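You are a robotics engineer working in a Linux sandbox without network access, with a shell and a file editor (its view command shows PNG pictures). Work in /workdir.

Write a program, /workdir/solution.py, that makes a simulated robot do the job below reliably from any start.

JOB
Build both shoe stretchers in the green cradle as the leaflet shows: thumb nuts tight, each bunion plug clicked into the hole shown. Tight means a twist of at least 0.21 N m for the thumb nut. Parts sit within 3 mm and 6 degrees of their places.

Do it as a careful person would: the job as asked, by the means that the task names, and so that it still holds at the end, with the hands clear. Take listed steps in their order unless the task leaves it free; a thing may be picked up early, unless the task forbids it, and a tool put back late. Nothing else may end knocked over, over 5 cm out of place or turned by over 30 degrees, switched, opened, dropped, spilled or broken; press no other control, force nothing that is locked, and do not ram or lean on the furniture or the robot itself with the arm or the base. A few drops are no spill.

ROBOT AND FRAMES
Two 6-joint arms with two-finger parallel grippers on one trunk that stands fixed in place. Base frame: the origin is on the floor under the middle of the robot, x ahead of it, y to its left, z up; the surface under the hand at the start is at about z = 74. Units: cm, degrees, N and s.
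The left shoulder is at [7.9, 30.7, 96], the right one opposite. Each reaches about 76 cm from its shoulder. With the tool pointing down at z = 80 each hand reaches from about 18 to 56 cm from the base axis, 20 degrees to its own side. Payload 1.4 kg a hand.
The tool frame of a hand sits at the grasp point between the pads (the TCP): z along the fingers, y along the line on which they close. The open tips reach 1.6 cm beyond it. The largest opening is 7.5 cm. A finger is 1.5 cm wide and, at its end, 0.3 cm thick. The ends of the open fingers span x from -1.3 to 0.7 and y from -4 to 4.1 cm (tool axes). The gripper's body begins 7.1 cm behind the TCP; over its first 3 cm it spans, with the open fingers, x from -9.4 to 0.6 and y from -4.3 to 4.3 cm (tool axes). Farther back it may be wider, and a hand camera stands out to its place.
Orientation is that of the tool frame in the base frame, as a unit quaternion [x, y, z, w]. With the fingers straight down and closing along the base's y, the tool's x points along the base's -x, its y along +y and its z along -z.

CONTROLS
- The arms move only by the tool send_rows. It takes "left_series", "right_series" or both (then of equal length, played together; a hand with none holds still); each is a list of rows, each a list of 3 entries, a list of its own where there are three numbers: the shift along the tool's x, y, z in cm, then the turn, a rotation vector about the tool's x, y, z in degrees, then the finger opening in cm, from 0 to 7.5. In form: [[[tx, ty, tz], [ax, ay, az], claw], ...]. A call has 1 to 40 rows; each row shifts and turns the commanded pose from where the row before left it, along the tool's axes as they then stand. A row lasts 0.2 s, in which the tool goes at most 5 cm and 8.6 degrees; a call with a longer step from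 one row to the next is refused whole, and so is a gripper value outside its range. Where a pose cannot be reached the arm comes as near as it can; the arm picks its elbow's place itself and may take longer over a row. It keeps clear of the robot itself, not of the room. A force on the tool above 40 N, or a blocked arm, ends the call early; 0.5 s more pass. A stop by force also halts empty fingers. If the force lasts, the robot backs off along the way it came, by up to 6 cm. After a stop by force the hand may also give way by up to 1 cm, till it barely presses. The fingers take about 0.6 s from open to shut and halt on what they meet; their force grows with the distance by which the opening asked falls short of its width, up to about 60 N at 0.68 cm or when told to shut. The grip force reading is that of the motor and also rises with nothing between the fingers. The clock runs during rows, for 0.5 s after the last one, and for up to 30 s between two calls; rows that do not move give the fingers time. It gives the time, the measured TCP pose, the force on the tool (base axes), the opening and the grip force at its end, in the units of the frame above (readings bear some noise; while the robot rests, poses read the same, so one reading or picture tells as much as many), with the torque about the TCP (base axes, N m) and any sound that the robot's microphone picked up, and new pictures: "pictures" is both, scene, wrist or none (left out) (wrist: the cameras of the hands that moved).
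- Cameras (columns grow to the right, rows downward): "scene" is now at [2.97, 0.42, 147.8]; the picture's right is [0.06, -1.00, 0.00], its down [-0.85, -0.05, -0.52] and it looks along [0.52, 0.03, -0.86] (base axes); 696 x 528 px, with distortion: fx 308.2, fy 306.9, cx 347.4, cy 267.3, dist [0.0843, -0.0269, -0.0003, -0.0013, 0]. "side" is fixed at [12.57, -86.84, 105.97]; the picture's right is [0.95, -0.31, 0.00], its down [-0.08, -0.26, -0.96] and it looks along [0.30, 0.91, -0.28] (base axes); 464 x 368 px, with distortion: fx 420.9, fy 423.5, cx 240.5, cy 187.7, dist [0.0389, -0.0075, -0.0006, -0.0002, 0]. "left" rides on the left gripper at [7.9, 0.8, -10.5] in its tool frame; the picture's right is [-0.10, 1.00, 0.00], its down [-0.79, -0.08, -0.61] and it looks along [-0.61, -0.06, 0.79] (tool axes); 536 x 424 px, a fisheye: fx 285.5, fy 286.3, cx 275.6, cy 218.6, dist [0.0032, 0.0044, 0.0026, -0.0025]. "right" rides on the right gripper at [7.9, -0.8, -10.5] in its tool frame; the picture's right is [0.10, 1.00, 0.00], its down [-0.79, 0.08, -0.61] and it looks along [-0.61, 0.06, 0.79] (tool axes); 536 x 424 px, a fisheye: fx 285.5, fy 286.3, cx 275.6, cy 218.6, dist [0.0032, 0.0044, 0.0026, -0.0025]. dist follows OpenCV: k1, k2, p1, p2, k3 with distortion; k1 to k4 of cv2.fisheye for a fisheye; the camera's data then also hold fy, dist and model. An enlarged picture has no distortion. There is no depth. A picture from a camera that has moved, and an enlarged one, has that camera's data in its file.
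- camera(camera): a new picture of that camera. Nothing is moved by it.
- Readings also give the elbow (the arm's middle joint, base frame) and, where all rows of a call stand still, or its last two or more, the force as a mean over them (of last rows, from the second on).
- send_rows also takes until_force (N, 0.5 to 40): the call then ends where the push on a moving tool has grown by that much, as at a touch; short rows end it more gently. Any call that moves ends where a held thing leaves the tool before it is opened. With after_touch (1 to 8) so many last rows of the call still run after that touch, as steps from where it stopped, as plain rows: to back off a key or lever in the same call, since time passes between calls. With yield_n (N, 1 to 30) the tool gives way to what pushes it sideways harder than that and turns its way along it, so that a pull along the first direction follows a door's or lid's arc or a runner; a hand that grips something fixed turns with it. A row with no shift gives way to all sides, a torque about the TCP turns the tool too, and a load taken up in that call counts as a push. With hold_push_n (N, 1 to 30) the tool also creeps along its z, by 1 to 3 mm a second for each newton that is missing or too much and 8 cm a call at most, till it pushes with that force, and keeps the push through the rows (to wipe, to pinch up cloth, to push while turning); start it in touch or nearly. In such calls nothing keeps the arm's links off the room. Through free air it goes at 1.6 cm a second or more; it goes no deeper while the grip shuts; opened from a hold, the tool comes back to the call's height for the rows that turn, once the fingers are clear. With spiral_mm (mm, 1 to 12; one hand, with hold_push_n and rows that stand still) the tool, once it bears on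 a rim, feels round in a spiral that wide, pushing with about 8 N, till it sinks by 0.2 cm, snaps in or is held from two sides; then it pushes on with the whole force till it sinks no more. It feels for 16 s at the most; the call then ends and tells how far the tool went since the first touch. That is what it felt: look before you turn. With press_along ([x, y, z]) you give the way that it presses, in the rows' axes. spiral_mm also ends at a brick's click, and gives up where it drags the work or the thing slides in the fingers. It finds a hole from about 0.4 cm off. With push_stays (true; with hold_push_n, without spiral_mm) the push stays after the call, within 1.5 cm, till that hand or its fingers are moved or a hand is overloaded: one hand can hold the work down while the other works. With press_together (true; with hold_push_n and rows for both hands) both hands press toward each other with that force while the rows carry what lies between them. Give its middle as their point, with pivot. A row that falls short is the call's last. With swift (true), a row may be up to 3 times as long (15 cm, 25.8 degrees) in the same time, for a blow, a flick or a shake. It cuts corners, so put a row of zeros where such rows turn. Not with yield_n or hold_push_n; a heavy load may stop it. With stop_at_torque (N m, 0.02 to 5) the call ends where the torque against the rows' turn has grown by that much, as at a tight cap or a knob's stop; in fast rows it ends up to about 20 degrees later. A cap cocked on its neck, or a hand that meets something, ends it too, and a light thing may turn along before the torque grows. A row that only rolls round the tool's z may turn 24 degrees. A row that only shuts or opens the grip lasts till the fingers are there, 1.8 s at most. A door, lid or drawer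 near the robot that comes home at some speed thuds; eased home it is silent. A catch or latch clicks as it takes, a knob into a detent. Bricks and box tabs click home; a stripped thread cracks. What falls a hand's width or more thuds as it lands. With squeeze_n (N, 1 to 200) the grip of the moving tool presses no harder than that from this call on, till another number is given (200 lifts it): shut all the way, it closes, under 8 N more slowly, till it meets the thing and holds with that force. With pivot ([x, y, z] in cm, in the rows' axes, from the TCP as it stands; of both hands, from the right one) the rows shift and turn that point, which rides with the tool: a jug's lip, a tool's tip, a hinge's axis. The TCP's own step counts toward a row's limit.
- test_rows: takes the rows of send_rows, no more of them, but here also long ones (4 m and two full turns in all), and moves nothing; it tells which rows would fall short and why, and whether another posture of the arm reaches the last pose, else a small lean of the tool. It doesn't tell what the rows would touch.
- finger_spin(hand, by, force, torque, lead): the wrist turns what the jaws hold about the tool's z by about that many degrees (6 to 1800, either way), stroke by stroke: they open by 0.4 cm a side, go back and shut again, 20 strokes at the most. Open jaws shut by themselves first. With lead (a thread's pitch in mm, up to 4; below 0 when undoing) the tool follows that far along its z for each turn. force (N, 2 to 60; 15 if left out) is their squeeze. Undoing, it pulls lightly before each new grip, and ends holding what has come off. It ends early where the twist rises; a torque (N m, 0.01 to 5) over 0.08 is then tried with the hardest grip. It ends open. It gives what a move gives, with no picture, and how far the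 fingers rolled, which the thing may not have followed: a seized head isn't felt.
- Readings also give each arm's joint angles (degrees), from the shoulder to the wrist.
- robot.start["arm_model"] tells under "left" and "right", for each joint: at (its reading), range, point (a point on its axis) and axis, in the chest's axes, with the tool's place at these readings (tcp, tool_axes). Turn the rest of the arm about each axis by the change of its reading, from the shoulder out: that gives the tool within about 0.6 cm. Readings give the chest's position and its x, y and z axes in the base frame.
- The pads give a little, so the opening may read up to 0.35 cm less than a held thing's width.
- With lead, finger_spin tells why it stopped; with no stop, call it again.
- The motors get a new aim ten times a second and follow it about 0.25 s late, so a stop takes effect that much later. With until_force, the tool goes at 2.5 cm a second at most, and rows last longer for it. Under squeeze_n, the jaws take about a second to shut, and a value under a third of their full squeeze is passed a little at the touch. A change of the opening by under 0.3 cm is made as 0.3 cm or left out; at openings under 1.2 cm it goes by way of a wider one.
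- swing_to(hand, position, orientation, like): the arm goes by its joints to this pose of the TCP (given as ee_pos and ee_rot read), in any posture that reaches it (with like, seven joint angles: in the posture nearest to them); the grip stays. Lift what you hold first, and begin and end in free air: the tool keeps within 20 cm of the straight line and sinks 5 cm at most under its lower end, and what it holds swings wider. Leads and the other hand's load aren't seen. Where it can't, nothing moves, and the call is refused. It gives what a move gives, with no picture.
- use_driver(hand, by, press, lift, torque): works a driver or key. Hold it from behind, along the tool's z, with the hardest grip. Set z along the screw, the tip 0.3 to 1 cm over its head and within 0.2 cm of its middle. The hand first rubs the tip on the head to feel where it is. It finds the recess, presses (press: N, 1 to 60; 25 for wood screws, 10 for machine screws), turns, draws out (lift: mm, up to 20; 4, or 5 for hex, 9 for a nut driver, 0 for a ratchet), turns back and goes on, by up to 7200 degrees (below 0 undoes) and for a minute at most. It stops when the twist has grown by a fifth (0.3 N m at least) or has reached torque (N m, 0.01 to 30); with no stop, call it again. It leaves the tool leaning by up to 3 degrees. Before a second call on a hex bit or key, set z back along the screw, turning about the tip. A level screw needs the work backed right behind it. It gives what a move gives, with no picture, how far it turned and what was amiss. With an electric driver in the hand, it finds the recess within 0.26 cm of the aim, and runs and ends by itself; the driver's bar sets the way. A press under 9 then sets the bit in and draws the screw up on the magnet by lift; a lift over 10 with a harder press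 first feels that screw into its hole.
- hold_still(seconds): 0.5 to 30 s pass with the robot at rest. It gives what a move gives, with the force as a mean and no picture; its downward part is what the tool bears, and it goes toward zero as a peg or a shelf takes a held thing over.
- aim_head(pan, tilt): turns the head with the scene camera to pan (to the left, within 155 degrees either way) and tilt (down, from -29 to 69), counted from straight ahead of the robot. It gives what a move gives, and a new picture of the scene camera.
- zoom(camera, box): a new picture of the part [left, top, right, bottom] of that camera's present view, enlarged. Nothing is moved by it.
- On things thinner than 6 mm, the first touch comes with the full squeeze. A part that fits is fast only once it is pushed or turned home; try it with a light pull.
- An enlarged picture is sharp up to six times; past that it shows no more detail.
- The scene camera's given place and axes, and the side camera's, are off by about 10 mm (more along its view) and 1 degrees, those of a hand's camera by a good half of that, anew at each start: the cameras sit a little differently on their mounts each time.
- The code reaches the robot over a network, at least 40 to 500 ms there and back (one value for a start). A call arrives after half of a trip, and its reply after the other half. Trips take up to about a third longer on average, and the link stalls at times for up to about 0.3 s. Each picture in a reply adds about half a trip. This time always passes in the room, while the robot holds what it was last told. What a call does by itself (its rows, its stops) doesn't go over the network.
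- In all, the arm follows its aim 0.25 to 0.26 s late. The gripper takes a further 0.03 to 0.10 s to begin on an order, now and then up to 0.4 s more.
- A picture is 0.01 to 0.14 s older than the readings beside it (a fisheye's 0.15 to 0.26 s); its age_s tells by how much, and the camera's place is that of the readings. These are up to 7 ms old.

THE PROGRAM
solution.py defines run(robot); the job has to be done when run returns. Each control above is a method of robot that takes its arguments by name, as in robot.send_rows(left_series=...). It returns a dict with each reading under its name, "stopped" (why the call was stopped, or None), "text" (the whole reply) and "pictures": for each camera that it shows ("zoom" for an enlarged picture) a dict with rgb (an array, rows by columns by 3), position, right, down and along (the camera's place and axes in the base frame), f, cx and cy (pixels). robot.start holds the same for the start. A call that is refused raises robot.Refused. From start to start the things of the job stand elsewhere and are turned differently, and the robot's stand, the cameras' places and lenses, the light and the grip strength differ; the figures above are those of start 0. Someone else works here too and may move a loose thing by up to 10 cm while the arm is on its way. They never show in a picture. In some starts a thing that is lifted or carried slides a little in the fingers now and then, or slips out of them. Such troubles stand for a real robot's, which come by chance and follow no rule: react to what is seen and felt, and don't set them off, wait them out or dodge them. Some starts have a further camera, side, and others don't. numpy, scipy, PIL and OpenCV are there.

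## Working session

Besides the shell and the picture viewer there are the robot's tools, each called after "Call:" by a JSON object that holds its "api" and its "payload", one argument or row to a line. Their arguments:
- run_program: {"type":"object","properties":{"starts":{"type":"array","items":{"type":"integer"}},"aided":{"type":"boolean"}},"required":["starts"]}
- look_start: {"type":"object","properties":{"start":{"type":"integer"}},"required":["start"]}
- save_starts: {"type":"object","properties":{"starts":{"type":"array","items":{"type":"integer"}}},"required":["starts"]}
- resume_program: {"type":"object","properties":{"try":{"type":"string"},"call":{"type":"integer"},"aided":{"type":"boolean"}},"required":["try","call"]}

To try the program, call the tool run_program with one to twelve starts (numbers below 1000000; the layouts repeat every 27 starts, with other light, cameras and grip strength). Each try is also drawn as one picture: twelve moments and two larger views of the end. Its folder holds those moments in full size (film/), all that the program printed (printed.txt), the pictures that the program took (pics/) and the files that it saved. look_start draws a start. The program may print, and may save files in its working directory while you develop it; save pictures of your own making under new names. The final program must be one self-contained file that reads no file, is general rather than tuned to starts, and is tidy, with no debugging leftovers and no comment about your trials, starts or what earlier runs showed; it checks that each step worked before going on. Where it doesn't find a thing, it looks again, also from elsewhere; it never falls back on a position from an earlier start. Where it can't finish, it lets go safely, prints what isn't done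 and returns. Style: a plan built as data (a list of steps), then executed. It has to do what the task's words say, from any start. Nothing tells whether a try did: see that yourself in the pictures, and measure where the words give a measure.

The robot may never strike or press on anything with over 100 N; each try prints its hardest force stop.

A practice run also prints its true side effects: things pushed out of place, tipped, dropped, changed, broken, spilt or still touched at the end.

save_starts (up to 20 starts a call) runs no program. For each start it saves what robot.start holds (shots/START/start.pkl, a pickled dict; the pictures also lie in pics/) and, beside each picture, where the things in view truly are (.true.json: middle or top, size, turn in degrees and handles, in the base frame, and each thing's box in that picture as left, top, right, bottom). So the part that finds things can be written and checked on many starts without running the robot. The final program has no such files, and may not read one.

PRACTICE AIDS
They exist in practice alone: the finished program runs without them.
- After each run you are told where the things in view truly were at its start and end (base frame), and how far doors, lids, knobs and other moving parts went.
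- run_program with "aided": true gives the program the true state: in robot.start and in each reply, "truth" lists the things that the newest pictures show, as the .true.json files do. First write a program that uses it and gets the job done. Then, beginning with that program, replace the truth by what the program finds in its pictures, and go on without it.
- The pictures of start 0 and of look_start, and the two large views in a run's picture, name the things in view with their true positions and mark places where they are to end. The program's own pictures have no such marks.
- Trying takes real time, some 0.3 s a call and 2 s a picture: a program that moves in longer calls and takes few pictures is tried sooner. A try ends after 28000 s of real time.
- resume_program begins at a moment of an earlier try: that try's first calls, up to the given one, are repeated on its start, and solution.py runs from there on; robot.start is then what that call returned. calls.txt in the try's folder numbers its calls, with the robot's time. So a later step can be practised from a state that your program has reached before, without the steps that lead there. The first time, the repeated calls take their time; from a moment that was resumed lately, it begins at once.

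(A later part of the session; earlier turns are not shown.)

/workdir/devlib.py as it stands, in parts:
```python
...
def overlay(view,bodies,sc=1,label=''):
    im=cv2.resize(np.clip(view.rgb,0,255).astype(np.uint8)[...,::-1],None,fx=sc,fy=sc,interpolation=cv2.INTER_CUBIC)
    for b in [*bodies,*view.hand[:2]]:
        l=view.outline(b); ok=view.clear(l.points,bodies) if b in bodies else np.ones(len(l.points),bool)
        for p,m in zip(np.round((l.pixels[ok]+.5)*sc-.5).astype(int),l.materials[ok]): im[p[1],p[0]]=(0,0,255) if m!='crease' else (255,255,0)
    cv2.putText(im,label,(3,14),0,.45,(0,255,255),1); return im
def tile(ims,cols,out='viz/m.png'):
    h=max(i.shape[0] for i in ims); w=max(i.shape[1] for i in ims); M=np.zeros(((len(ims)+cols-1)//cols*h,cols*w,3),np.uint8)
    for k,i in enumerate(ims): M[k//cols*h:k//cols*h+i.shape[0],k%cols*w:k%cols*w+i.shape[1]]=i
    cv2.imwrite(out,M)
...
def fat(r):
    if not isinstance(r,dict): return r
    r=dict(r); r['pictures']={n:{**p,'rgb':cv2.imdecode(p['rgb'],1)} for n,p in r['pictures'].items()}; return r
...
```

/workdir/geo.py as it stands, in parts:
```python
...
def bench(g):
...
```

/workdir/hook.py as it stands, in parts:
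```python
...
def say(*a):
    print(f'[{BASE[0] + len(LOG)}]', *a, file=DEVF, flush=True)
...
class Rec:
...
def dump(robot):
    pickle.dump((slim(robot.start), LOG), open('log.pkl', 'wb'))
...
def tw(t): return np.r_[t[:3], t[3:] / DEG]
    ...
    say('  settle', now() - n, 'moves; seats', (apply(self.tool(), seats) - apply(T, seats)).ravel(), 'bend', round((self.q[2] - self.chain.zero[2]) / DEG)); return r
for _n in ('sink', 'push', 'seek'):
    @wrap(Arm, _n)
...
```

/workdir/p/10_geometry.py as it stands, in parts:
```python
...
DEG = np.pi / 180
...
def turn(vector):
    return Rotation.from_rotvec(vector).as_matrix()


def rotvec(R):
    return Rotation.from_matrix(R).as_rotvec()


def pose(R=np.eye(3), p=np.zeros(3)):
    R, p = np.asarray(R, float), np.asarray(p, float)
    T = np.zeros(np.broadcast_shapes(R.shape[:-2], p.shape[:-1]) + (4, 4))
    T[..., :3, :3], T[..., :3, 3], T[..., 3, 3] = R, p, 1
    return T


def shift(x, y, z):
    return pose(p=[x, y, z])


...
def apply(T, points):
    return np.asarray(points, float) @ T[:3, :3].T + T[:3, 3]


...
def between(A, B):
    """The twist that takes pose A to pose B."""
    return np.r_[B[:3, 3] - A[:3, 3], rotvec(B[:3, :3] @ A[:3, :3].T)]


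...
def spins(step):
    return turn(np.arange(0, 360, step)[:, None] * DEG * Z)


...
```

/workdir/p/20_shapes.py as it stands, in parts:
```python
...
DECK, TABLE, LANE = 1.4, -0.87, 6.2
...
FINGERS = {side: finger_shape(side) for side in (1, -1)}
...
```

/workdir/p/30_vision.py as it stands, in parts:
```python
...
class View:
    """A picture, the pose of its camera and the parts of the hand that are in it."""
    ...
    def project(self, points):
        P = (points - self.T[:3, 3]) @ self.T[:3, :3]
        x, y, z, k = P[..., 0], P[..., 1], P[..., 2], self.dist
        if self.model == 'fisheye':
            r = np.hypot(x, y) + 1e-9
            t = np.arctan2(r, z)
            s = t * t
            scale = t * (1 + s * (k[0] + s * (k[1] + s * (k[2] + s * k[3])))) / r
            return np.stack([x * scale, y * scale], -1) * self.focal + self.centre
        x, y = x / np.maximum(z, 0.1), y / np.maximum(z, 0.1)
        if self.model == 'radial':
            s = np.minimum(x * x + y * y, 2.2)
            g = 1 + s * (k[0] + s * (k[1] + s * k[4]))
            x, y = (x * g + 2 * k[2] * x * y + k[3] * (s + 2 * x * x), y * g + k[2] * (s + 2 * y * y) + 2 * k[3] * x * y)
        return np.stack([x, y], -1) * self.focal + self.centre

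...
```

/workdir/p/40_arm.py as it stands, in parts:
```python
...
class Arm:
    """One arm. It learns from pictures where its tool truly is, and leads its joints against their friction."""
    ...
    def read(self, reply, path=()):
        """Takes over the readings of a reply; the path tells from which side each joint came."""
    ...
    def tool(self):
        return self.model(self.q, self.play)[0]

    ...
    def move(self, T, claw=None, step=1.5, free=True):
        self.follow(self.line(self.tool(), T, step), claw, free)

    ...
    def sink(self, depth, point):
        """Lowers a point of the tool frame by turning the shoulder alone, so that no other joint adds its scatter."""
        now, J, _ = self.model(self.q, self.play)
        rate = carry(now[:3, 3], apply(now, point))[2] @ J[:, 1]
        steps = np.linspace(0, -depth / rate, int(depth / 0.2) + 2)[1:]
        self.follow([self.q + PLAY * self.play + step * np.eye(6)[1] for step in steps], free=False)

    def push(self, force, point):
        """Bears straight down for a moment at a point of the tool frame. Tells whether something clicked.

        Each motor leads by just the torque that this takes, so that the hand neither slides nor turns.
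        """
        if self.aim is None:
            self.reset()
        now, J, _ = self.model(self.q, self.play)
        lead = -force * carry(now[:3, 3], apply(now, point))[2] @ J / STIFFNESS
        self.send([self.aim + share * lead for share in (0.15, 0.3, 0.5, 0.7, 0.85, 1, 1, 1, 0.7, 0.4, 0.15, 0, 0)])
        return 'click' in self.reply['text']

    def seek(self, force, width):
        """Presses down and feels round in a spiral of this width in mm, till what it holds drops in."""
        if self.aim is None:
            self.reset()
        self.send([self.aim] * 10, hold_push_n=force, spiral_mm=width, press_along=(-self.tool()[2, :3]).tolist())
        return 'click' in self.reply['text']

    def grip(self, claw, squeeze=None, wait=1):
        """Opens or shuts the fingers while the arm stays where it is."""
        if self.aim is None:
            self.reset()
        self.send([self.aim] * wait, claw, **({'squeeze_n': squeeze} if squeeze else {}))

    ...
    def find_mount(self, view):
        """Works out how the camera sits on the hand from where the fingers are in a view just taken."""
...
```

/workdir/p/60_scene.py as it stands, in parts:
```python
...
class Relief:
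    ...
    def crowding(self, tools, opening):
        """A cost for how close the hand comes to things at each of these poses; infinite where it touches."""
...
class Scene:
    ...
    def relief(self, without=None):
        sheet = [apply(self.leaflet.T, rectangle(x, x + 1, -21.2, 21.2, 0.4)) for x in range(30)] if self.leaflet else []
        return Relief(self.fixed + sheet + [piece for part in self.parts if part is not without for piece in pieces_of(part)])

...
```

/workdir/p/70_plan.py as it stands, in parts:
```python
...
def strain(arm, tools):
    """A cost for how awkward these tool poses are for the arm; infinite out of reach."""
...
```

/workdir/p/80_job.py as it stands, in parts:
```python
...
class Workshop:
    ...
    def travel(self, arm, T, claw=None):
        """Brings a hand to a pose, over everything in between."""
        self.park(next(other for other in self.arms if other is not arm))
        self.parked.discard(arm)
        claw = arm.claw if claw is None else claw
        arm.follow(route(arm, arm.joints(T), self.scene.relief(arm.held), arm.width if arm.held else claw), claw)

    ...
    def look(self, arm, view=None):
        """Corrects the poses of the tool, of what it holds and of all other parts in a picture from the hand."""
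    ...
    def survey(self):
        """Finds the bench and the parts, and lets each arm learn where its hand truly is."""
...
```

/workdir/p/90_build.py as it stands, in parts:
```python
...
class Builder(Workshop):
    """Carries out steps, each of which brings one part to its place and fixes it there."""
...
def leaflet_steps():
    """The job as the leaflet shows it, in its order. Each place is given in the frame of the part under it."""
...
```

```bash
cd /workdir && for r in 026 027 028; do echo "--- $r"; cut -c1-230 runs/${r}_start0/dev.txt | tail -50; done
```

```text
--- 026
[431] lead 2.3 [1.5, 0.9, -1.3] 0.15 -15.2 2.63 812.5
[432] lead 2.3 [-3.0, 2.8, -2.5] 0.16 -16.3 2.63 813.9
[433] lead 2.3 [-5.0, 4.0, 0.8] 0.21 -17.3 2.63 815.3
[434] lead 2.3 [4.4, -2.5, -1.2] 0.18 -18.2 2.63 816.7
[435] lead 2.3 [3.7, -2.1, -0.5] 0.24 -18.7 2.63 818.1
[436] lead 2.3 [3.3, -1.1, -0.3] 0.24 -19.4 2.63 819.6
[437] lead 2.3 [5.7, -2.8, 0.1] 0.23 -20.1 2.63 821.0
[438] lead 2.3 [4.0, -0.7, -1.3] 0.28 -20.7 2.63 822.4
[439] lead 3.3 [1.9, 0.2, -2.0] 0.3 -21.8 2.63 823.8
[440] lead 3.3 [3.8, -2.6, 0.1] 0.32 -22.8 2.63 825.2
[441] lead 3.3 [4.6, -1.6, -1.8] 0.35 -23.9 2.63 826.6
[442] lead 4.5 [4.2, -2.1, -0.1] 0.32 -25.7 2.63 828.0
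[443] lead 4.5 [3.8, -2.8, -0.8] 0.4 -27.4 2.63 829.4
[444] lead 4.5 [2.5, -0.9, -0.5] 0.41 -28.9 2.63 830.9
[445] lead 6 [5.0, -1.9, 0.1] 0.46 -31.1 2.63 832.3
[446] lead 6 [5.1, -2.1, -0.9] 0.5 -33.3 2.63 833.7
[447] lead 6 [3.6, -2.2, -1.4] 0.56 -35.4 2.64 835.1
[448] lead 8 [4.4, -2.4, -0.8] 0.6 -39.0 2.64 836.5
[449] lead 8 [3.9, -2.5, -0.5] 0.61 -42.1 2.64 837.9
[450] lead 8 [3.4, -1.4, -1.2] 0.7 -45.2 2.66 839.3
[451] unloaded [-5.2, 3.6, -0.4] -0.04 -44.9 2.66 840.1
--- 027
[417]   look l corr [ 0.06  0.16  0.04  0.02 -0.01  0.11] b 0.36/356 held m 0.77/33 vs grasp [ 0.02 -0.01  0.01 -0.02 -0.07  0.01] miss [-0.12  0.05  0.45  0.47  0.2  -0.  ]
[418]   PUSH 4 -> False [ 0.11 -0.06 -0.02 -0.05 -0.01  0.02] [-0.3, -0.8, 3.0]
[419]   look l corr [-0.01  0.02  0.02 -0.01  0.    0.04] b 0.35/364 held m 0.76/33 vs grasp [ 0.02 -0.02  0.01 -0.02 -0.09  0.01]
[420]   PUSH 8 -> False [-0.02 -0.   -0.03 -0.04  0.05  0.08] [-5.7, 2.4, 2.5]
[421]   look l corr [ 0.01  0.    0.02 -0.   -0.03  0.01] b 0.35/359 held m 0.77/33 vs grasp [ 0.02 -0.01  0.01 -0.01 -0.03  0.01]
[421] NOTE 8 False [0.05 0.43] [ 0.02 -0.01  0.01 -0.01 -0.03  0.01]
[422]   PUSH 12 -> False [ 0.01 -0.01  0.    0.02  0.03  0.01] [-6.8, 2.9, 2.8]
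[423]   look l corr [ 0.01  0.   -0.   -0.   -0.01  0.02] b 0.35/360 held m 0.77/33 vs grasp [ 0.01 -0.02  0.02 -0.01 -0.07  0.  ]
[423] NOTE 12 False [0.04 0.43] [ 0.01 -0.02  0.02 -0.01 -0.07  0.  ]
[424]   PUSH 16 -> False [-0.01 -0.   -0.02 -0.02 -0.    0.03] [-4.8, 2.2, 3.0]
[425]   look l corr [ 0.    0.    0.02 -0.   -0.01  0.  ] b 0.35/358 held m 0.78/33 vs grasp [ 0.02 -0.01  0.02 -0.   -0.08 -0.  ]
[425] NOTE 16 False [0.05 0.43] [ 0.02 -0.01  0.02 -0.   -0.08 -0.  ]
[426]   PUSH 20 -> False [ 0.03 -0.04 -0.01 -0.14 -0.08  0.16] [-2.8, 2.2, 2.6]
[427]   look l corr [ 0.    0.02  0.    0.01 -0.02  0.04] b 0.34/362 held m 0.78/33 vs grasp [ 0.02 -0.01  0.01  0.01 -0.02 -0.01]
[427] NOTE 20 False [0.05 0.42] [ 0.02 -0.01  0.01  0.01 -0.02 -0.01]
[428]   PUSH 25 -> False [ 0.05 -0.03  0.01  0.   -0.02  0.07] [-7.5, 3.8, 3.2]
[429]   look l corr [-0.01  0.03 -0.    0.04  0.01  0.02] b 0.35/359 held m 0.78/33 vs grasp [ 0.02 -0.01  0.02 -0.01 -0.03  0.  ]
[429] NOTE 25 False [0.03 0.42] [ 0.02 -0.01  0.02 -0.01 -0.03  0.  ]
[432]   look l corr [-0.03 -0.09  0.03 -0.03 -0.04 -0.13] b 0.72/171 
[432] let go large bunion p [8.82 8.36 5.07] tilt   2.2 yaw    4.8 m 0.80 n 46 [0.02 0.09]
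[432] ===== small bunion plug in the left beech toe half
[435]   look r corr [-0.02 -0.07 -0.04 -0.13  0.03  0.  ] b 0.39/1406 
[438]   look r corr [ 0.01  0.12 -0.03 -0.16 -0.12  0.12] b 0.75/719 
[439] examined small bunion p [ -3.84 -45.26  -0.02] tilt  90.1 yaw -131.0 m 0.58 n 206
[439] pick small bunion p [ -3.84 -45.26  -0.02] tilt  90.1 yaw -131.0 m 0.58 n 206 right STAGE [-13.21 -16.42   0.8 ] price 13.5 lean 0 0 mid [0.  0.  0.8]
[441]   look r corr [-0.02  0.08 -0.14  0.09 -0.11 -0.02] b 0.76/627 
[443]   look r corr [-0.1   0.03 -0.14  0.12  0.17 -0.01] b 0.76/586 
[445]   look r corr [-0.02  0.16  0.01  0.06  0.1   0.13] b 0.74/545 
[449]   look r corr [ 0.06  0.08 -0.01  0.05 -0.22  0.07] b 0.78/615 held m 0.81/26 vs grasp [0. 0. 0. 0. 0. 0.]
[449] picked width 1.51 vs plan [-0.33  0.03  0.56  0.   -2.24 -1.22]
[449] Traceback (most recent call last):
  File "solution.py", line 1776, in run
    b.insert(step, arm, leg.goal); b.look(arm); save_state(b)
    ~~~~~~~~^^^^^^^^^^^^^^^^^^^^^
  File "solution.py", line 1683, in <lambda>
    f = getattr(cls, name); setattr(cls, name, lambda self, *a, **k: g(f, self, *a, **k))
                                                                     ~^^^^^^^^^^^^^^^^^^
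  File "solution.py", line 1720, in _
    try: return f(self, step, arm, planned)
                ~^^^^^^^^^^^^^^^^^^^^^^^^^^
  File "solution.py", line 1583, in insert
    self.travel(arm, over(kind.gap + 2))
    ~~~~~~~~~~~^^^^^^^^^^^^^^^^^^^^^^^^^
  File "solution.py", line 1358, in travel
    arm.follow(route(arm, arm.joints(T), self.scene.relief(arm.held), arm.width if arm.held else claw), claw)
                          ~~~~~~~~~~^^^
  File "solution.py", line 640, in joints
    raise Trouble(f'the {self.name} arm does not reach that far')
<run_path>.Trouble: the right arm does not reach that far

--- 028
[435]   look l corr [ 0.    0.01  0.04 -0.06 -0.1   0.1 ] b 0.66/197 
[437]   look l corr [-0.03 -0.09 -0.02  0.05  0.03 -0.12] b 0.45/277 
[445]   settle 8 moves; seats [0.08 0.01 0.34] bend 69
[446]   look l corr [ 0.04 -0.    0.07 -0.03 -0.09 -0.05] b 0.40/306 
[446] NOTE before [0.03 0.11] [0.12 0.01 0.41]
[447]   SINK 1.0 -> None [ 0.01 -0.06 -0.05 -0.26 -0.06  0.5 ] [-4.9, 2.6, 3.5]
[448]   look l corr [ 0.02  0.05  0.03  0.03 -0.04  0.05] b 0.41/307 
[448] NOTE touch [0.05 0.1 ] [0.16 0.01 0.39]
[449]   PUSH 4 -> False [ 0.04  0.   -0.01  0.08  0.01  0.07] [-5.6, 3.2, 3.8]
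[450]   look l corr [-0.    0.01  0.01  0.02  0.01  0.02] b 0.40/306 
[450] NOTE 4 False [0.06 0.11] [0.19 0.03 0.39]
[451]   PUSH 8 -> False [ 0.01 -0.   -0.01  0.02  0.06  0.11] [-4.8, 1.4, 3.9]
[452]   look l corr [-0.    0.01  0.01  0.02 -0.01  0.  ] b 0.40/304 
[452] NOTE 8 False [0.06 0.11] [0.2  0.04 0.38]
[453]   PUSH 12 -> False [ 0.04  0.02  0.03  0.09 -0.06  0.06] [-7.3, 1.7, 2.9]
[454]   look l corr [-0.02 -0.02 -0.03 -0.    0.03 -0.  ] b 0.40/308 
[454] NOTE 12 False [0.07 0.1 ] [0.22 0.04 0.39]
[455] TEXT send_rows heard: snap
[455]   PUSH 16 -> False [-0.03  0.02 -0.17  0.08  0.15  0.01] [0.0, -0.7, 5.7]
[456]   look l corr [ 0.   -0.03  0.04 -0.02 -0.06 -0.01] b 0.40/310 
[456] NOTE 16 False [ 0.08 -0.01] [0.19 0.04 0.26]
[457]   PUSH 20 -> False [0.02 0.   0.03 0.04 0.   0.03] [-1.1, 0.9, 6.1]
[458]   look l corr [-0.02 -0.   -0.02  0.04  0.02 -0.  ] b 0.40/309 
[458] NOTE 20 False [ 0.07 -0.09] [0.19 0.04 0.26]
[459]   PUSH 25 -> False [-0.    0.02 -0.03 -0.    0.02  0.02] [-4.8, 1.2, 4.9]
[460]   look l corr [ 0.01 -0.02  0.02  0.   -0.04 -0.01] b 0.39/310 
[460] NOTE 25 False [ 0.07 -0.1 ] [0.2  0.04 0.26]
[461] stopped send_rows stopped in row 10 (left hand): the arm was blocked (hand on something outside); the commanded pose is now the measured one
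[461] TEXT send_rows stops so far: 1
[461]   PUSH 30 -> False [ 0.49 -0.19 -0.23 -0.62 -1.68  0.06] [-5.6, 2.6, 1.8]
[462]   look l corr [ 0.08  0.03  0.35 -0.08 -0.27  0.04] b 0.32/383 
[462] NOTE 30 False [ 0.07 -0.1 ] [ 0.82 -0.14  0.4 ]
[463] TEXT swing_to stops so far: 1
[464] TEXT send_rows stops so far: 1
[464] END
```

```bash
cd /workdir && python3 - <<'E'
import re
s=open('p/30_vision.py').read()
s=s.replace("t = np.arctan2(r, z)\n","t = np.minimum(np.arctan2(r, z), 1.7)\n")
open('p/30_vision.py','w').write(s)
s=open('p/40_arm.py').read()
s=s.replace("return 'click' in self.reply['text']\n\n    def seek","return 'snap' in self.reply['text']\n\n    def seek")
i=s.index("    def seek(");j=s.index("    def grip(")
s=s[:i]+s[j:]
open('p/40_arm.py','w').write(s)
s=open('hook.py').read()
s=s.replace("('sink', 'push', 'seek')","('sink', 'push')")
open('hook.py','w').write(s)
E
cat > e11.py <<'E'
def run(robot):
    robot = Rec(robot)
    try:
        steps = leaflet_steps(); b = Builder(robot, steps); b.survey()
        for arm in b.arms:
            say('NOTE mount', arm.name, tw(between(np.eye(4), arm.mount)), np.sqrt(np.diag(arm.mount_cov))[:3])
            for opening, lean in ((0, 0), (3, 0), (0, 30), (0, -25)):
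                R = turn(-lean * DEG * Y) @ np.diag([-1., 1, -1])
                pts = np.vstack([FINGERS[s].corners + s * opening / 2 * Y for s in (1, -1)])
                low = (pts @ R.T)[:, 2].min()
                T = pose(R, (-4 if lean >= 0 else -12, 6.2 * arm.side * (1 if lean >= 0 else 0), DECK - low))
                b.travel(arm, shift(0, 0, 2.5) @ T, opening); b.look(arm)
                arm.move(shift(0, 0, .9) @ T, step=.5); b.look(arm)
                h0 = apply(arm.tool(), pts)[:, 2].min() - DECK
                arm.sink(h0 + .6, np.array([0, 0, 1.6])); b.look(arm)
                h1 = apply(arm.tool(), pts)[:, 2].min() - DECK
                arm.push(5, np.array([0, 0, 1.6])); b.look(arm)
                say('NOTE', arm.name, opening, lean, 'before', round(h0, 2), 'touch', round(h1, 2), 'pushed', round(apply(arm.tool(), pts)[:, 2].min() - DECK, 2))
                arm.move(shift(0, 0, 3) @ arm.tool(), free=False)
        say('END')
    except Exception:
        say(traceback.format_exc()); print(traceback.format_exc()[-300:])
    dump(robot)
E
./mk e11.py
```

```text
(no output)
```

Call:
{"api": "run_program", "payload": {
  "starts": [0,3]
}}

```text
start 0: the program ran to its end; ended at 119 s after 58 calls; force stops 0; side effects: none; picture: runs/029_start0/film.png
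truly, at the start (base frame, cm): stretcher spindle middle [50.0, 23.0, 78.1], turned 0.0 degrees; left beech toe half middle [58.1, 38.9, 76.7], turned 0.0 degrees; right beech toe half middle [58.1, 31.2, 76.7], turned 0.0 degrees; beech heel block middle [37.1, 31.6, 76.3], turned 113.0 degrees; stretcher spindle middle [50.0, -14.0, 78.1], turned 0.0 degrees; left cedar toe half middle [58.1, -22.1, 76.7], turned 0.0 degrees; right cedar toe half middle [58.1, -29.8, 76.7], turned 0.0 degrees; cedar heel block middle [44.9, -28.2, 76.3], turned 180.0 degrees; thumb nut middle [57.6, 47.8, 75.8], turned -92.0 degrees; thumb nut middle [31.5, -32.1, 75.0], turned -165.0 degrees; small bunion plug middle [70.6, 27.5, 75.1], turned -8.0 degrees; small bunion plug middle [37.9, 46.9, 75.7], turned -17.0 degrees; small bunion plug middle [46.7, -40.8, 74.8], turned -131.0 degrees; small bunion plug middle [35.6, -41.0, 74.8], turned -109.0 degrees; large bunion plug middle [41.3, 41.4, 76.0], turned -60.0 degrees; large bunion plug middle [37.2, -34.3, 76.0], turned 93.0 degrees
truly, at the end (base frame, cm): stretcher spindle middle [50.0, 23.0, 78.1], turned 0.0 degrees; left beech toe half middle [58.1, 38.8, 76.7], turned 0.0 degrees; right beech toe half middle [58.1, 31.1, 76.7], turned 0.0 degrees; beech heel block middle [37.1, 31.6, 76.3], turned 113.0 degrees; stretcher spindle middle [50.0, -14.0, 78.1], turned 0.0 degrees; left cedar toe half middle [58.1, -22.2, 76.7], turned 0.0 degrees; right cedar toe half middle [58.1, -29.9, 76.7], turned 0.0 degrees; cedar heel block middle [44.9, -28.2, 76.3], turned 180.0 degrees; thumb nut middle [57.6, 47.8, 75.8], turned -92.0 degrees; thumb nut middle [31.5, -32.1, 75.0], turned -165.0 degrees; small bunion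 plug middle [70.6, 27.5, 75.1], turned -8.0 degrees; small bunion plug middle [37.9, 46.9, 75.7], turned -17.0 degrees; small bunion plug middle [46.7, -40.8, 74.8], turned -131.0 degrees; small bunion plug middle [35.6, -41.0, 74.8], turned -109.0 degrees; large bunion plug middle [41.3, 41.4, 76.0], turned -60.0 degrees; large bunion plug middle [37.2, -34.3, 76.0], turned 93.0 degrees
oute(arm, arm.joints(T), self.scene.relief(arm.held), arm.width if arm.held else claw), claw)
                          ~~~~~~~~~~^^^
  File "solution.py", line 640, in joints
    raise Trouble(f'the {self.name} arm does not reach that far')
<run_path>.Trouble: the right arm does not reach that far

start 3: the program ran to its end; ended at 162 s after 86 calls; force stops 0; side effects: none; picture: runs/029_start3/film.png
truly, at the start (base frame, cm): stretcher spindle middle [40.0, 28.0, 78.1], turned 0.0 degrees; left beech toe half middle [48.1, 43.9, 76.7], turned 0.0 degrees; right beech toe half middle [48.1, 36.2, 76.7], turned 0.0 degrees; beech heel block middle [34.3, 42.0, 76.3], turned 134.0 degrees; stretcher spindle middle [40.0, -9.0, 78.1], turned 0.0 degrees; left cedar toe half middle [48.1, -17.1, 76.7], turned 0.0 degrees; right cedar toe half middle [48.1, -24.8, 76.7], turned 0.0 degrees; cedar heel block middle [32.9, -24.3, 76.3], turned 163.0 degrees; thumb nut middle [33.5, 52.9, 75.8], turned 130.0 degrees; thumb nut middle [23.7, -32.1, 75.8], turned -88.0 degrees; small bunion plug middle [50.8, 53.1, 75.7], turned -51.0 degrees; small bunion plug middle [23.1, 40.4, 75.7], turned -104.0 degrees; small bunion plug middle [23.9, -28.3, 75.7], turned 9.0 degrees; small bunion plug middle [53.4, -30.5, 75.7], turned -100.0 degrees; large bunion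 plug middle [24.2, 34.8, 76.0], turned 27.0 degrees; large bunion plug middle [27.7, -34.2, 76.0], turned 3.0 degrees
truly, at the end (base frame, cm): stretcher spindle middle [40.0, 28.0, 78.1], turned 0.0 degrees; left beech toe half middle [48.1, 43.8, 76.7], turned 0.0 degrees; right beech toe half middle [48.1, 36.1, 76.7], turned 0.0 degrees; beech heel block middle [34.3, 42.0, 76.3], turned 134.0 degrees; stretcher spindle middle [34.4, -8.8, 78.1], turned 0.0 degrees; left cedar toe half middle [48.1, -17.2, 76.7], turned 0.0 degrees; right cedar toe half middle [48.1, -24.9, 76.7], turned 0.0 degrees; cedar heel block middle [32.9, -24.3, 76.3], turned 163.0 degrees; thumb nut middle [33.5, 52.9, 75.8], turned 130.0 degrees; thumb nut middle [23.7, -32.1, 75.8], turned -88.0 degrees; small bunion plug middle [50.9, 53.2, 75.7], turned 39.0 degrees; small bunion plug middle [23.3, 40.4, 75.7], turned -14.0 degrees; small bunion plug middle [23.9, -28.2, 75.7], turned 99.0 degrees; small bunion plug middle [53.6, -30.5, 75.7], turned -10.0 degrees; large bunion plug middle [24.2, 34.8, 76.0], turned 27.0 degrees; large bunion plug middle [27.7, -34.2, 76.0], turned 3.0 degrees
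oute(arm, arm.joints(T), self.scene.relief(arm.held), arm.width if arm.held else claw), claw)
                          ~~~~~~~~~~^^^
  File "solution.py", line 640, in joints
    raise Trouble(f'the {self.name} arm does not reach that far')
<run_path>.Trouble: the right arm does not reach that far
```

```bash
cd /workdir; grep -hE "NOTE|stopped" runs/029_start0/dev.txt runs/029_start3/dev.txt
```

```text
[20] NOTE mount left [ 0.39  0.11 -0.61  0.27 -0.08 -0.09] [0.04 0.04 0.04]
[29] NOTE left 0 0 before 0.9 touch 0.43 pushed 0.44
[38] NOTE left 3 0 before 0.76 touch 0.44 pushed 0.45
[47] NOTE left 0 30 before 0.76 touch 0.37 pushed 0.37
[56] NOTE left 0 -25 before 0.55 touch 0.53 pushed 0.54
[57] NOTE mount right [ 0.34  0.36 -1.12  0.5  -0.89  0.03] [0.04 0.04 0.04]
[21] NOTE mount left [-0.31 -0.58 -0.31 -0.29 -0.06 -0.42] [0.04 0.04 0.04]
[30] NOTE left 0 0 before 0.89 touch 0.43 pushed 0.43
[39] NOTE left 3 0 before 1.0 touch 0.42 pushed 0.43
[48] NOTE left 0 30 before 0.89 touch 0.34 pushed 0.34
[57] NOTE left 0 -25 before 0.72 touch 0.58 pushed 0.59
[58] NOTE mount right [-0.3  -0.36 -0.56  0.75  0.12  0.14] [0.04 0.04 0.05]
[67] NOTE right 0 0 before 0.89 touch 0.1 pushed 0.09
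[76] NOTE right 3 0 before 0.97 touch 0.09 pushed 0.09
[85] NOTE right 0 30 before 0.59 touch 0.11 pushed 0.11
```

```bash
cd /workdir && cat > t13.py <<'E'
exec(open('devlib.py').read())
ims=[]
for start in (3,):
    st,log=pickle.load(open(f'runs/029_start{start}/log.pkl','rb'))
    class R: pass
    r=R(); r.start=fat(st)
    for name in ('left','right'):
        arm=Arm(r,name); w=7.5; k=0
        for i,(n,kw,rep) in enumerate(log[:22]):
            if n=='send_rows': w=rep[name+'_gripper_width']
            if n=='camera' and kw['camera']==name:
                arm.width=w; v=View(fat(rep)['pictures'][name]); arm.find_mount(v)
                print(start,name,i,w,np.r_[arm.mount[:3,3],rotvec(arm.mount[:3,:3])/DEG])
                im=overlay(v,[],3,f'{name} {w}'); 
                if k==0: ims.append(im[450:1050,450:1200] if 0 else im[500:1100,330:1330])
                k+=1
tile(ims,1)
E
python3 t13.py
```

```text
3 left 8 7.49 [-0.38 -0.62 -0.28 -0.   -0.15 -0.3 ]
3 left 10 1.99 [-0.28 -0.58 -0.34 -0.25  0.07 -0.5 ]
3 left 12 3.99 [-0.3  -0.58 -0.31 -0.31 -0.05 -0.43]
3 right 15 7.49 [-0.35 -0.35 -0.49  0.66  0.05  0.14]
3 right 18 1.96 [-0.33 -0.36 -0.52  0.74  0.08  0.12]
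3 right 20 3.95 [-0.3  -0.36 -0.57  0.78  0.12  0.13]
```

View /workdir/viz/m.png

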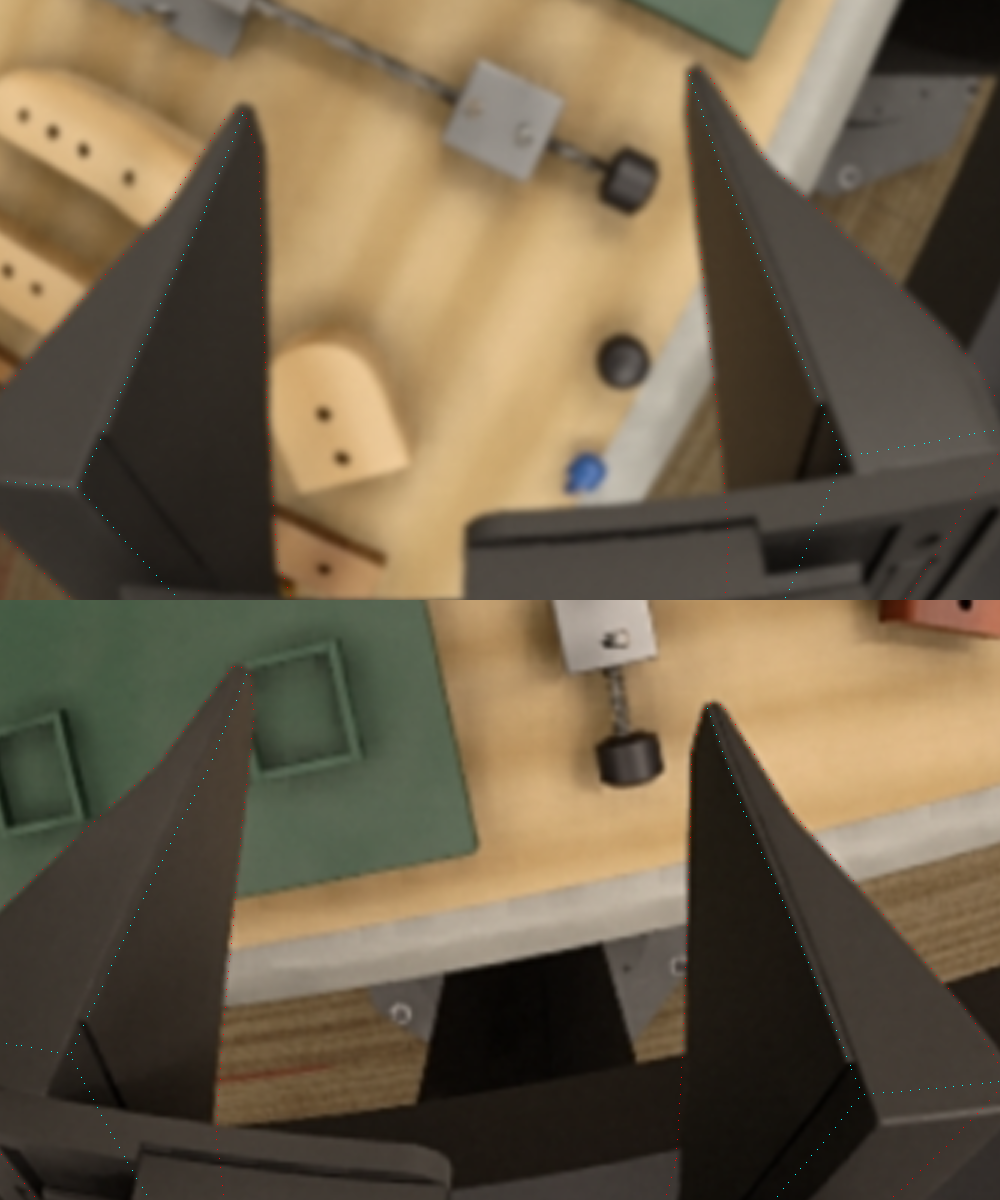

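```bash
cd /workdir && ls runs/029_start3/v | tr '\n' ' '; sed -n 28,70p runs/029_start3/dev.txt | cut -c1-150; python3 - <<'E'
import cv2,numpy as np
a=[cv2.imread(f'/workdir/runs/029_start3/v/{n:04d}.jpg') for n in (30,67)]
cv2.imwrite('/workdir/viz/m.png',np.hstack(a))
E
```

```text
0009.jpg 0011.jpg 0013.jpg 0016.jpg 0019.jpg 0021.jpg 0024.jpg 0026.jpg 0028.jpg 0030.jpg 0033.jpg 0035.jpg 0037.jpg 0039.jpg 0042.jpg 0044.jpg 0046.jpg 0048.jpg 0051.jpg 0053.jpg 0055.jpg 0057.jpg 0061.jpg 0063.jpg 0065.jpg 0067.jpg 0070.jpg 0072.jpg 0074.jpg 0076.jpg 0079.jpg 0081.jpg 0083.jpg 0085.jpg [27]   SINK 1.49 -> None [ 0.07  0.03 -0.51 -0.06  0.99  0.3 ] [-3.3, 1.1, 6.2]
[28]   look l corr [-0.03 -0.01  0.05  0.1   0.01 -0.16] b 0.66/924 
[29]   PUSH 5 -> False [ 0.01 -0.02 -0.   -0.16  0.08 -0.31] [2.3, -1.0, 4.6]
[30]   look l corr [-0.    0.02  0.01 -0.03  0.05  0.05] b 0.67/919 
[30] NOTE left 0 0 before 0.89 touch 0.43 pushed 0.43
[33]   look l corr [-0.05  0.06 -0.03  0.07 -0.03  0.07] b 0.68/918 
[35]   look l corr [ 0.02  0.1  -0.04  0.01  0.08  0.08] b 0.66/899 
[36]   SINK 1.6 -> None [-0.27  0.03 -0.64  0.13  1.04 -0.31] [-0.6, 0.9, 6.1]
[37]   look l corr [ 0.07  0.04  0.06  0.06 -0.11  0.11] b 0.68/893 
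[38]   PUSH 5 -> False [-0.01  0.   -0.01  0.07  0.21 -0.1 ] [0.0, 2.1, 7.0]
[39]   look l corr [ 0.02 -0.    0.02 -0.05 -0.02 -0.03] b 0.68/898 
[39] NOTE left 3 0 before 1.0 touch 0.42 pushed 0.43
[42]   look l corr [-0.1  -0.02 -0.16 -0.05  0.11 -0.15] b 0.62/976 
[44]   look l corr [-0.02  0.05 -0.04  0.02  0.01  0.08] b 0.59/955 
[45]   SINK 1.49 -> None [-0.19  0.1  -0.62  0.77  0.44  0.23] [-5.3, 2.5, 10.5]
[46]   look l corr [ 0.03  0.01  0.08 -0.03 -0.1  -0.01] b 0.58/938 
[47]   PUSH 5 -> False [-0.    0.02 -0.01  0.19  0.19 -0.  ] [-2.7, 1.6, 11.2]
[48]   look l corr [ 0.   -0.02  0.01  0.04 -0.03 -0.05] b 0.58/943 
[48] NOTE left 0 30 before 0.89 touch 0.34 pushed 0.34
[51]   look l corr [ 0.11  0.01 -0.22  0.   -0.25 -0.04] b 0.69/896 
[53]   look l corr [ 0.01 -0.06 -0.03 -0.02 -0.12 -0.06] b 0.69/944 
[54]   SINK 1.32 -> None [-0.11  0.04 -0.18 -0.59  1.86  0.98] [-0.8, 1.0, 7.0]
[55]   look l corr [ 0.07  0.03  0.03 -0.01 -0.11  0.14] b 0.70/939 
[56]   PUSH 5 -> False [-0.03  0.01 -0.    0.2   0.4  -0.01] [0.7, 0.0, 7.1]
[57]   look l corr [ 0.04 -0.02  0.   -0.07 -0.02  0.08] b 0.70/931 
[57] NOTE left 0 -25 before 0.72 touch 0.58 pushed 0.59
[58] NOTE mount right [-0.3  -0.36 -0.56  0.75  0.12  0.14] [0.04 0.04 0.05]
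[61]   look r corr [-0.29 -0.06 -0.12  0.18 -0.47  0.15] b 0.71/957 
[63]   look r corr [ 0.05 -0.1  -0.07 -0.08  0.05 -0.04] b 0.70/957 
[64]   SINK 1.49 -> None [ 0.11 -0.17 -0.78 -0.63  0.23 -0.01] [2.7, 2.9, 2.7]
[65]   look r corr [-0.11  0.05 -0.01  0.    0.09  0.08] b 0.70/923 
[66]   PUSH 5 -> False [-0.02 -0.02 -0.04 -0.08  0.1  -0.  ] [-2.2, -1.1, 3.9]
[67]   look r corr [ 0.02  0.02  0.03  0.11 -0.02 -0.01] b 0.71/917 
[67] NOTE right 0 0 before 0.89 touch 0.1 pushed 0.09
[70]   look r corr [ 0.06 -0.02  0.03  0.01 -0.05 -0.16] b 0.71/887 
[72]   look r corr [ 0.01 -0.04 -0.06 -0.01  0.01  0.05] b 0.71/891 
[73]   SINK 1.57 -> None [-0.33 -0.13 -0.88 -0.61  0.73  0.33] [-1.6, -2.2, 5.1]
[74]   look r corr [ 0.09 -0.1   0.02 -0.   -0.04 -0.16] b 0.72/864 
[75]   PUSH 5 -> False [-0.01  0.   -0.    0.01  0.03  0.  ] [-1.5, -1.5, 4.6]
[76]   look r corr [ 0.01 -0.    0.    0.02 -0.02  0.01] b 0.72/869 
[76] NOTE right 3 0 before 0.97 touch 0.09 pushed 0.09
[79]   look r corr [-0.18 -0.08  0.02  0.03  0.26  0.17] b 0.61/964 
[81]   look r corr [-0.03 -0.05 -0.07 -0.    0.07  0.05] b 0.59/910 
```

View /workdir/viz/m.png

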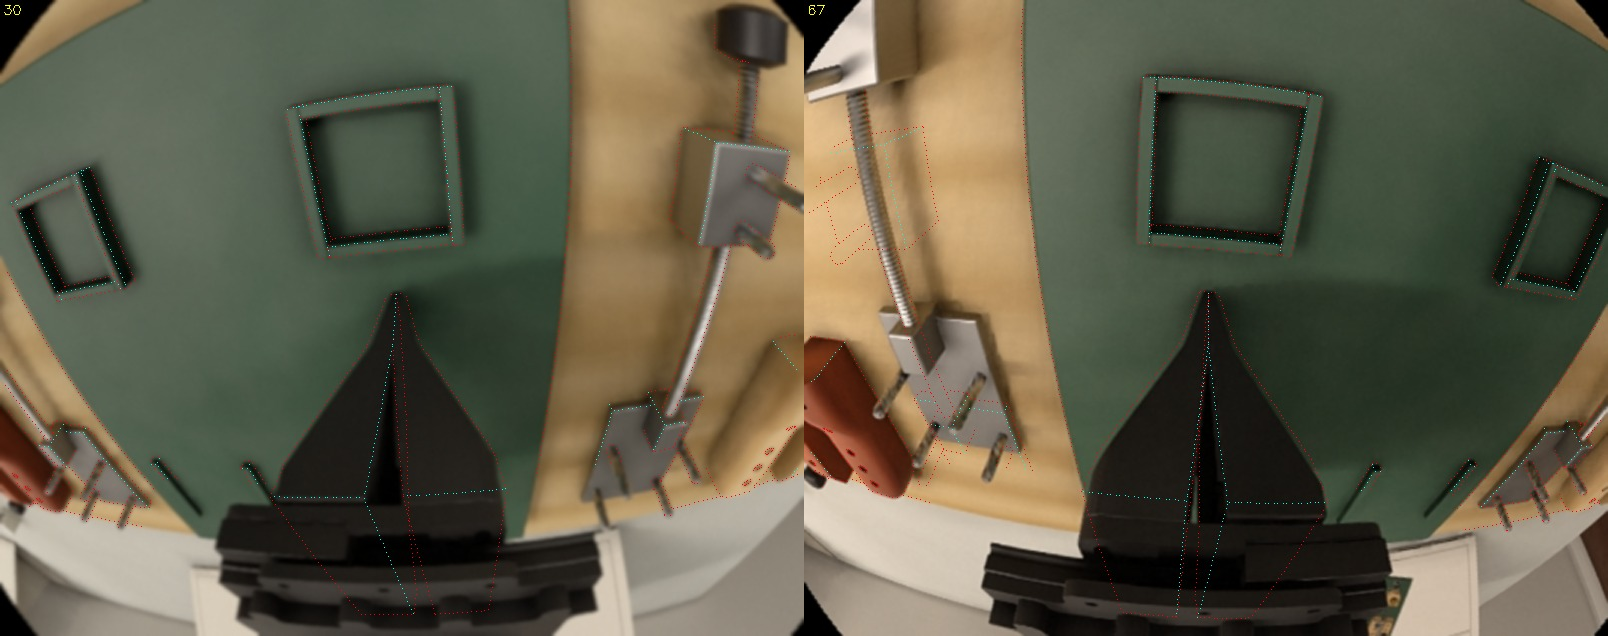

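```bash
cd /workdir && cat > e11.py <<'E'
def run(robot):
    robot = Rec(robot)
    try:
        steps = leaflet_steps(); b = Builder(robot, steps); b.survey()
        for arm in b.arms:
            say('NOTE mount', arm.name, tw(between(np.eye(4), arm.mount)), np.sqrt(np.diag(arm.mount_cov))[:3])
            for opening, lean in ((0, 0), (0, 25), (0, 50), (0, -25), (0, -50)):
                pts = np.vstack([FINGERS[s].corners + s * opening / 2 * Y for s in (1, -1)])
                Rs = spins(15) @ turn(-lean * DEG * Y) @ np.diag([-1., 1, -1])
                tip = pts[np.argmin((pts @ Rs[0].T)[:, 2])] * (1, 0, 1)
                Ts = np.concatenate([pose(Rs, np.array([x, y * arm.side, DECK]) - Rs @ tip) for x, y in ((-1, 9), (-2, 3), (-13, 9), (0, 6))])
                cost = strain(arm, Ts) + b.scene.relief().crowding(shift(0, 0, .5) @ Ts, 0)
                if not np.isfinite(cost.min()): say('NOTE skip', lean); continue
                T = Ts[np.argmin(cost)]
                b.travel(arm, shift(0, 0, 2.5) @ T, opening); b.look(arm)
                arm.move(shift(0, 0, 1.1) @ T, step=.5); b.look(arm)
                h0 = apply(arm.tool(), pts)[:, 2].min() - DECK
                arm.sink(h0 + .6, np.array([0, 0, 1.6])); b.look(arm)
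                h1 = apply(arm.tool(), pts)[:, 2].min() - DECK
                say('NOTE', arm.name, opening, lean, 'before', round(h0, 2), 'touch', round(h1, 2), 'down in tool', -arm.tool()[2, :3], 'at', T[:2, 3], b.scene.bench.match)
                arm.move(shift(0, 0, 3) @ arm.tool(), free=False)
        say('END')
    except Exception:
        say(traceback.format_exc()); print(traceback.format_exc()[-300:])
    dump(robot)
E
./mk e11.py
```

```text
(no output)
```

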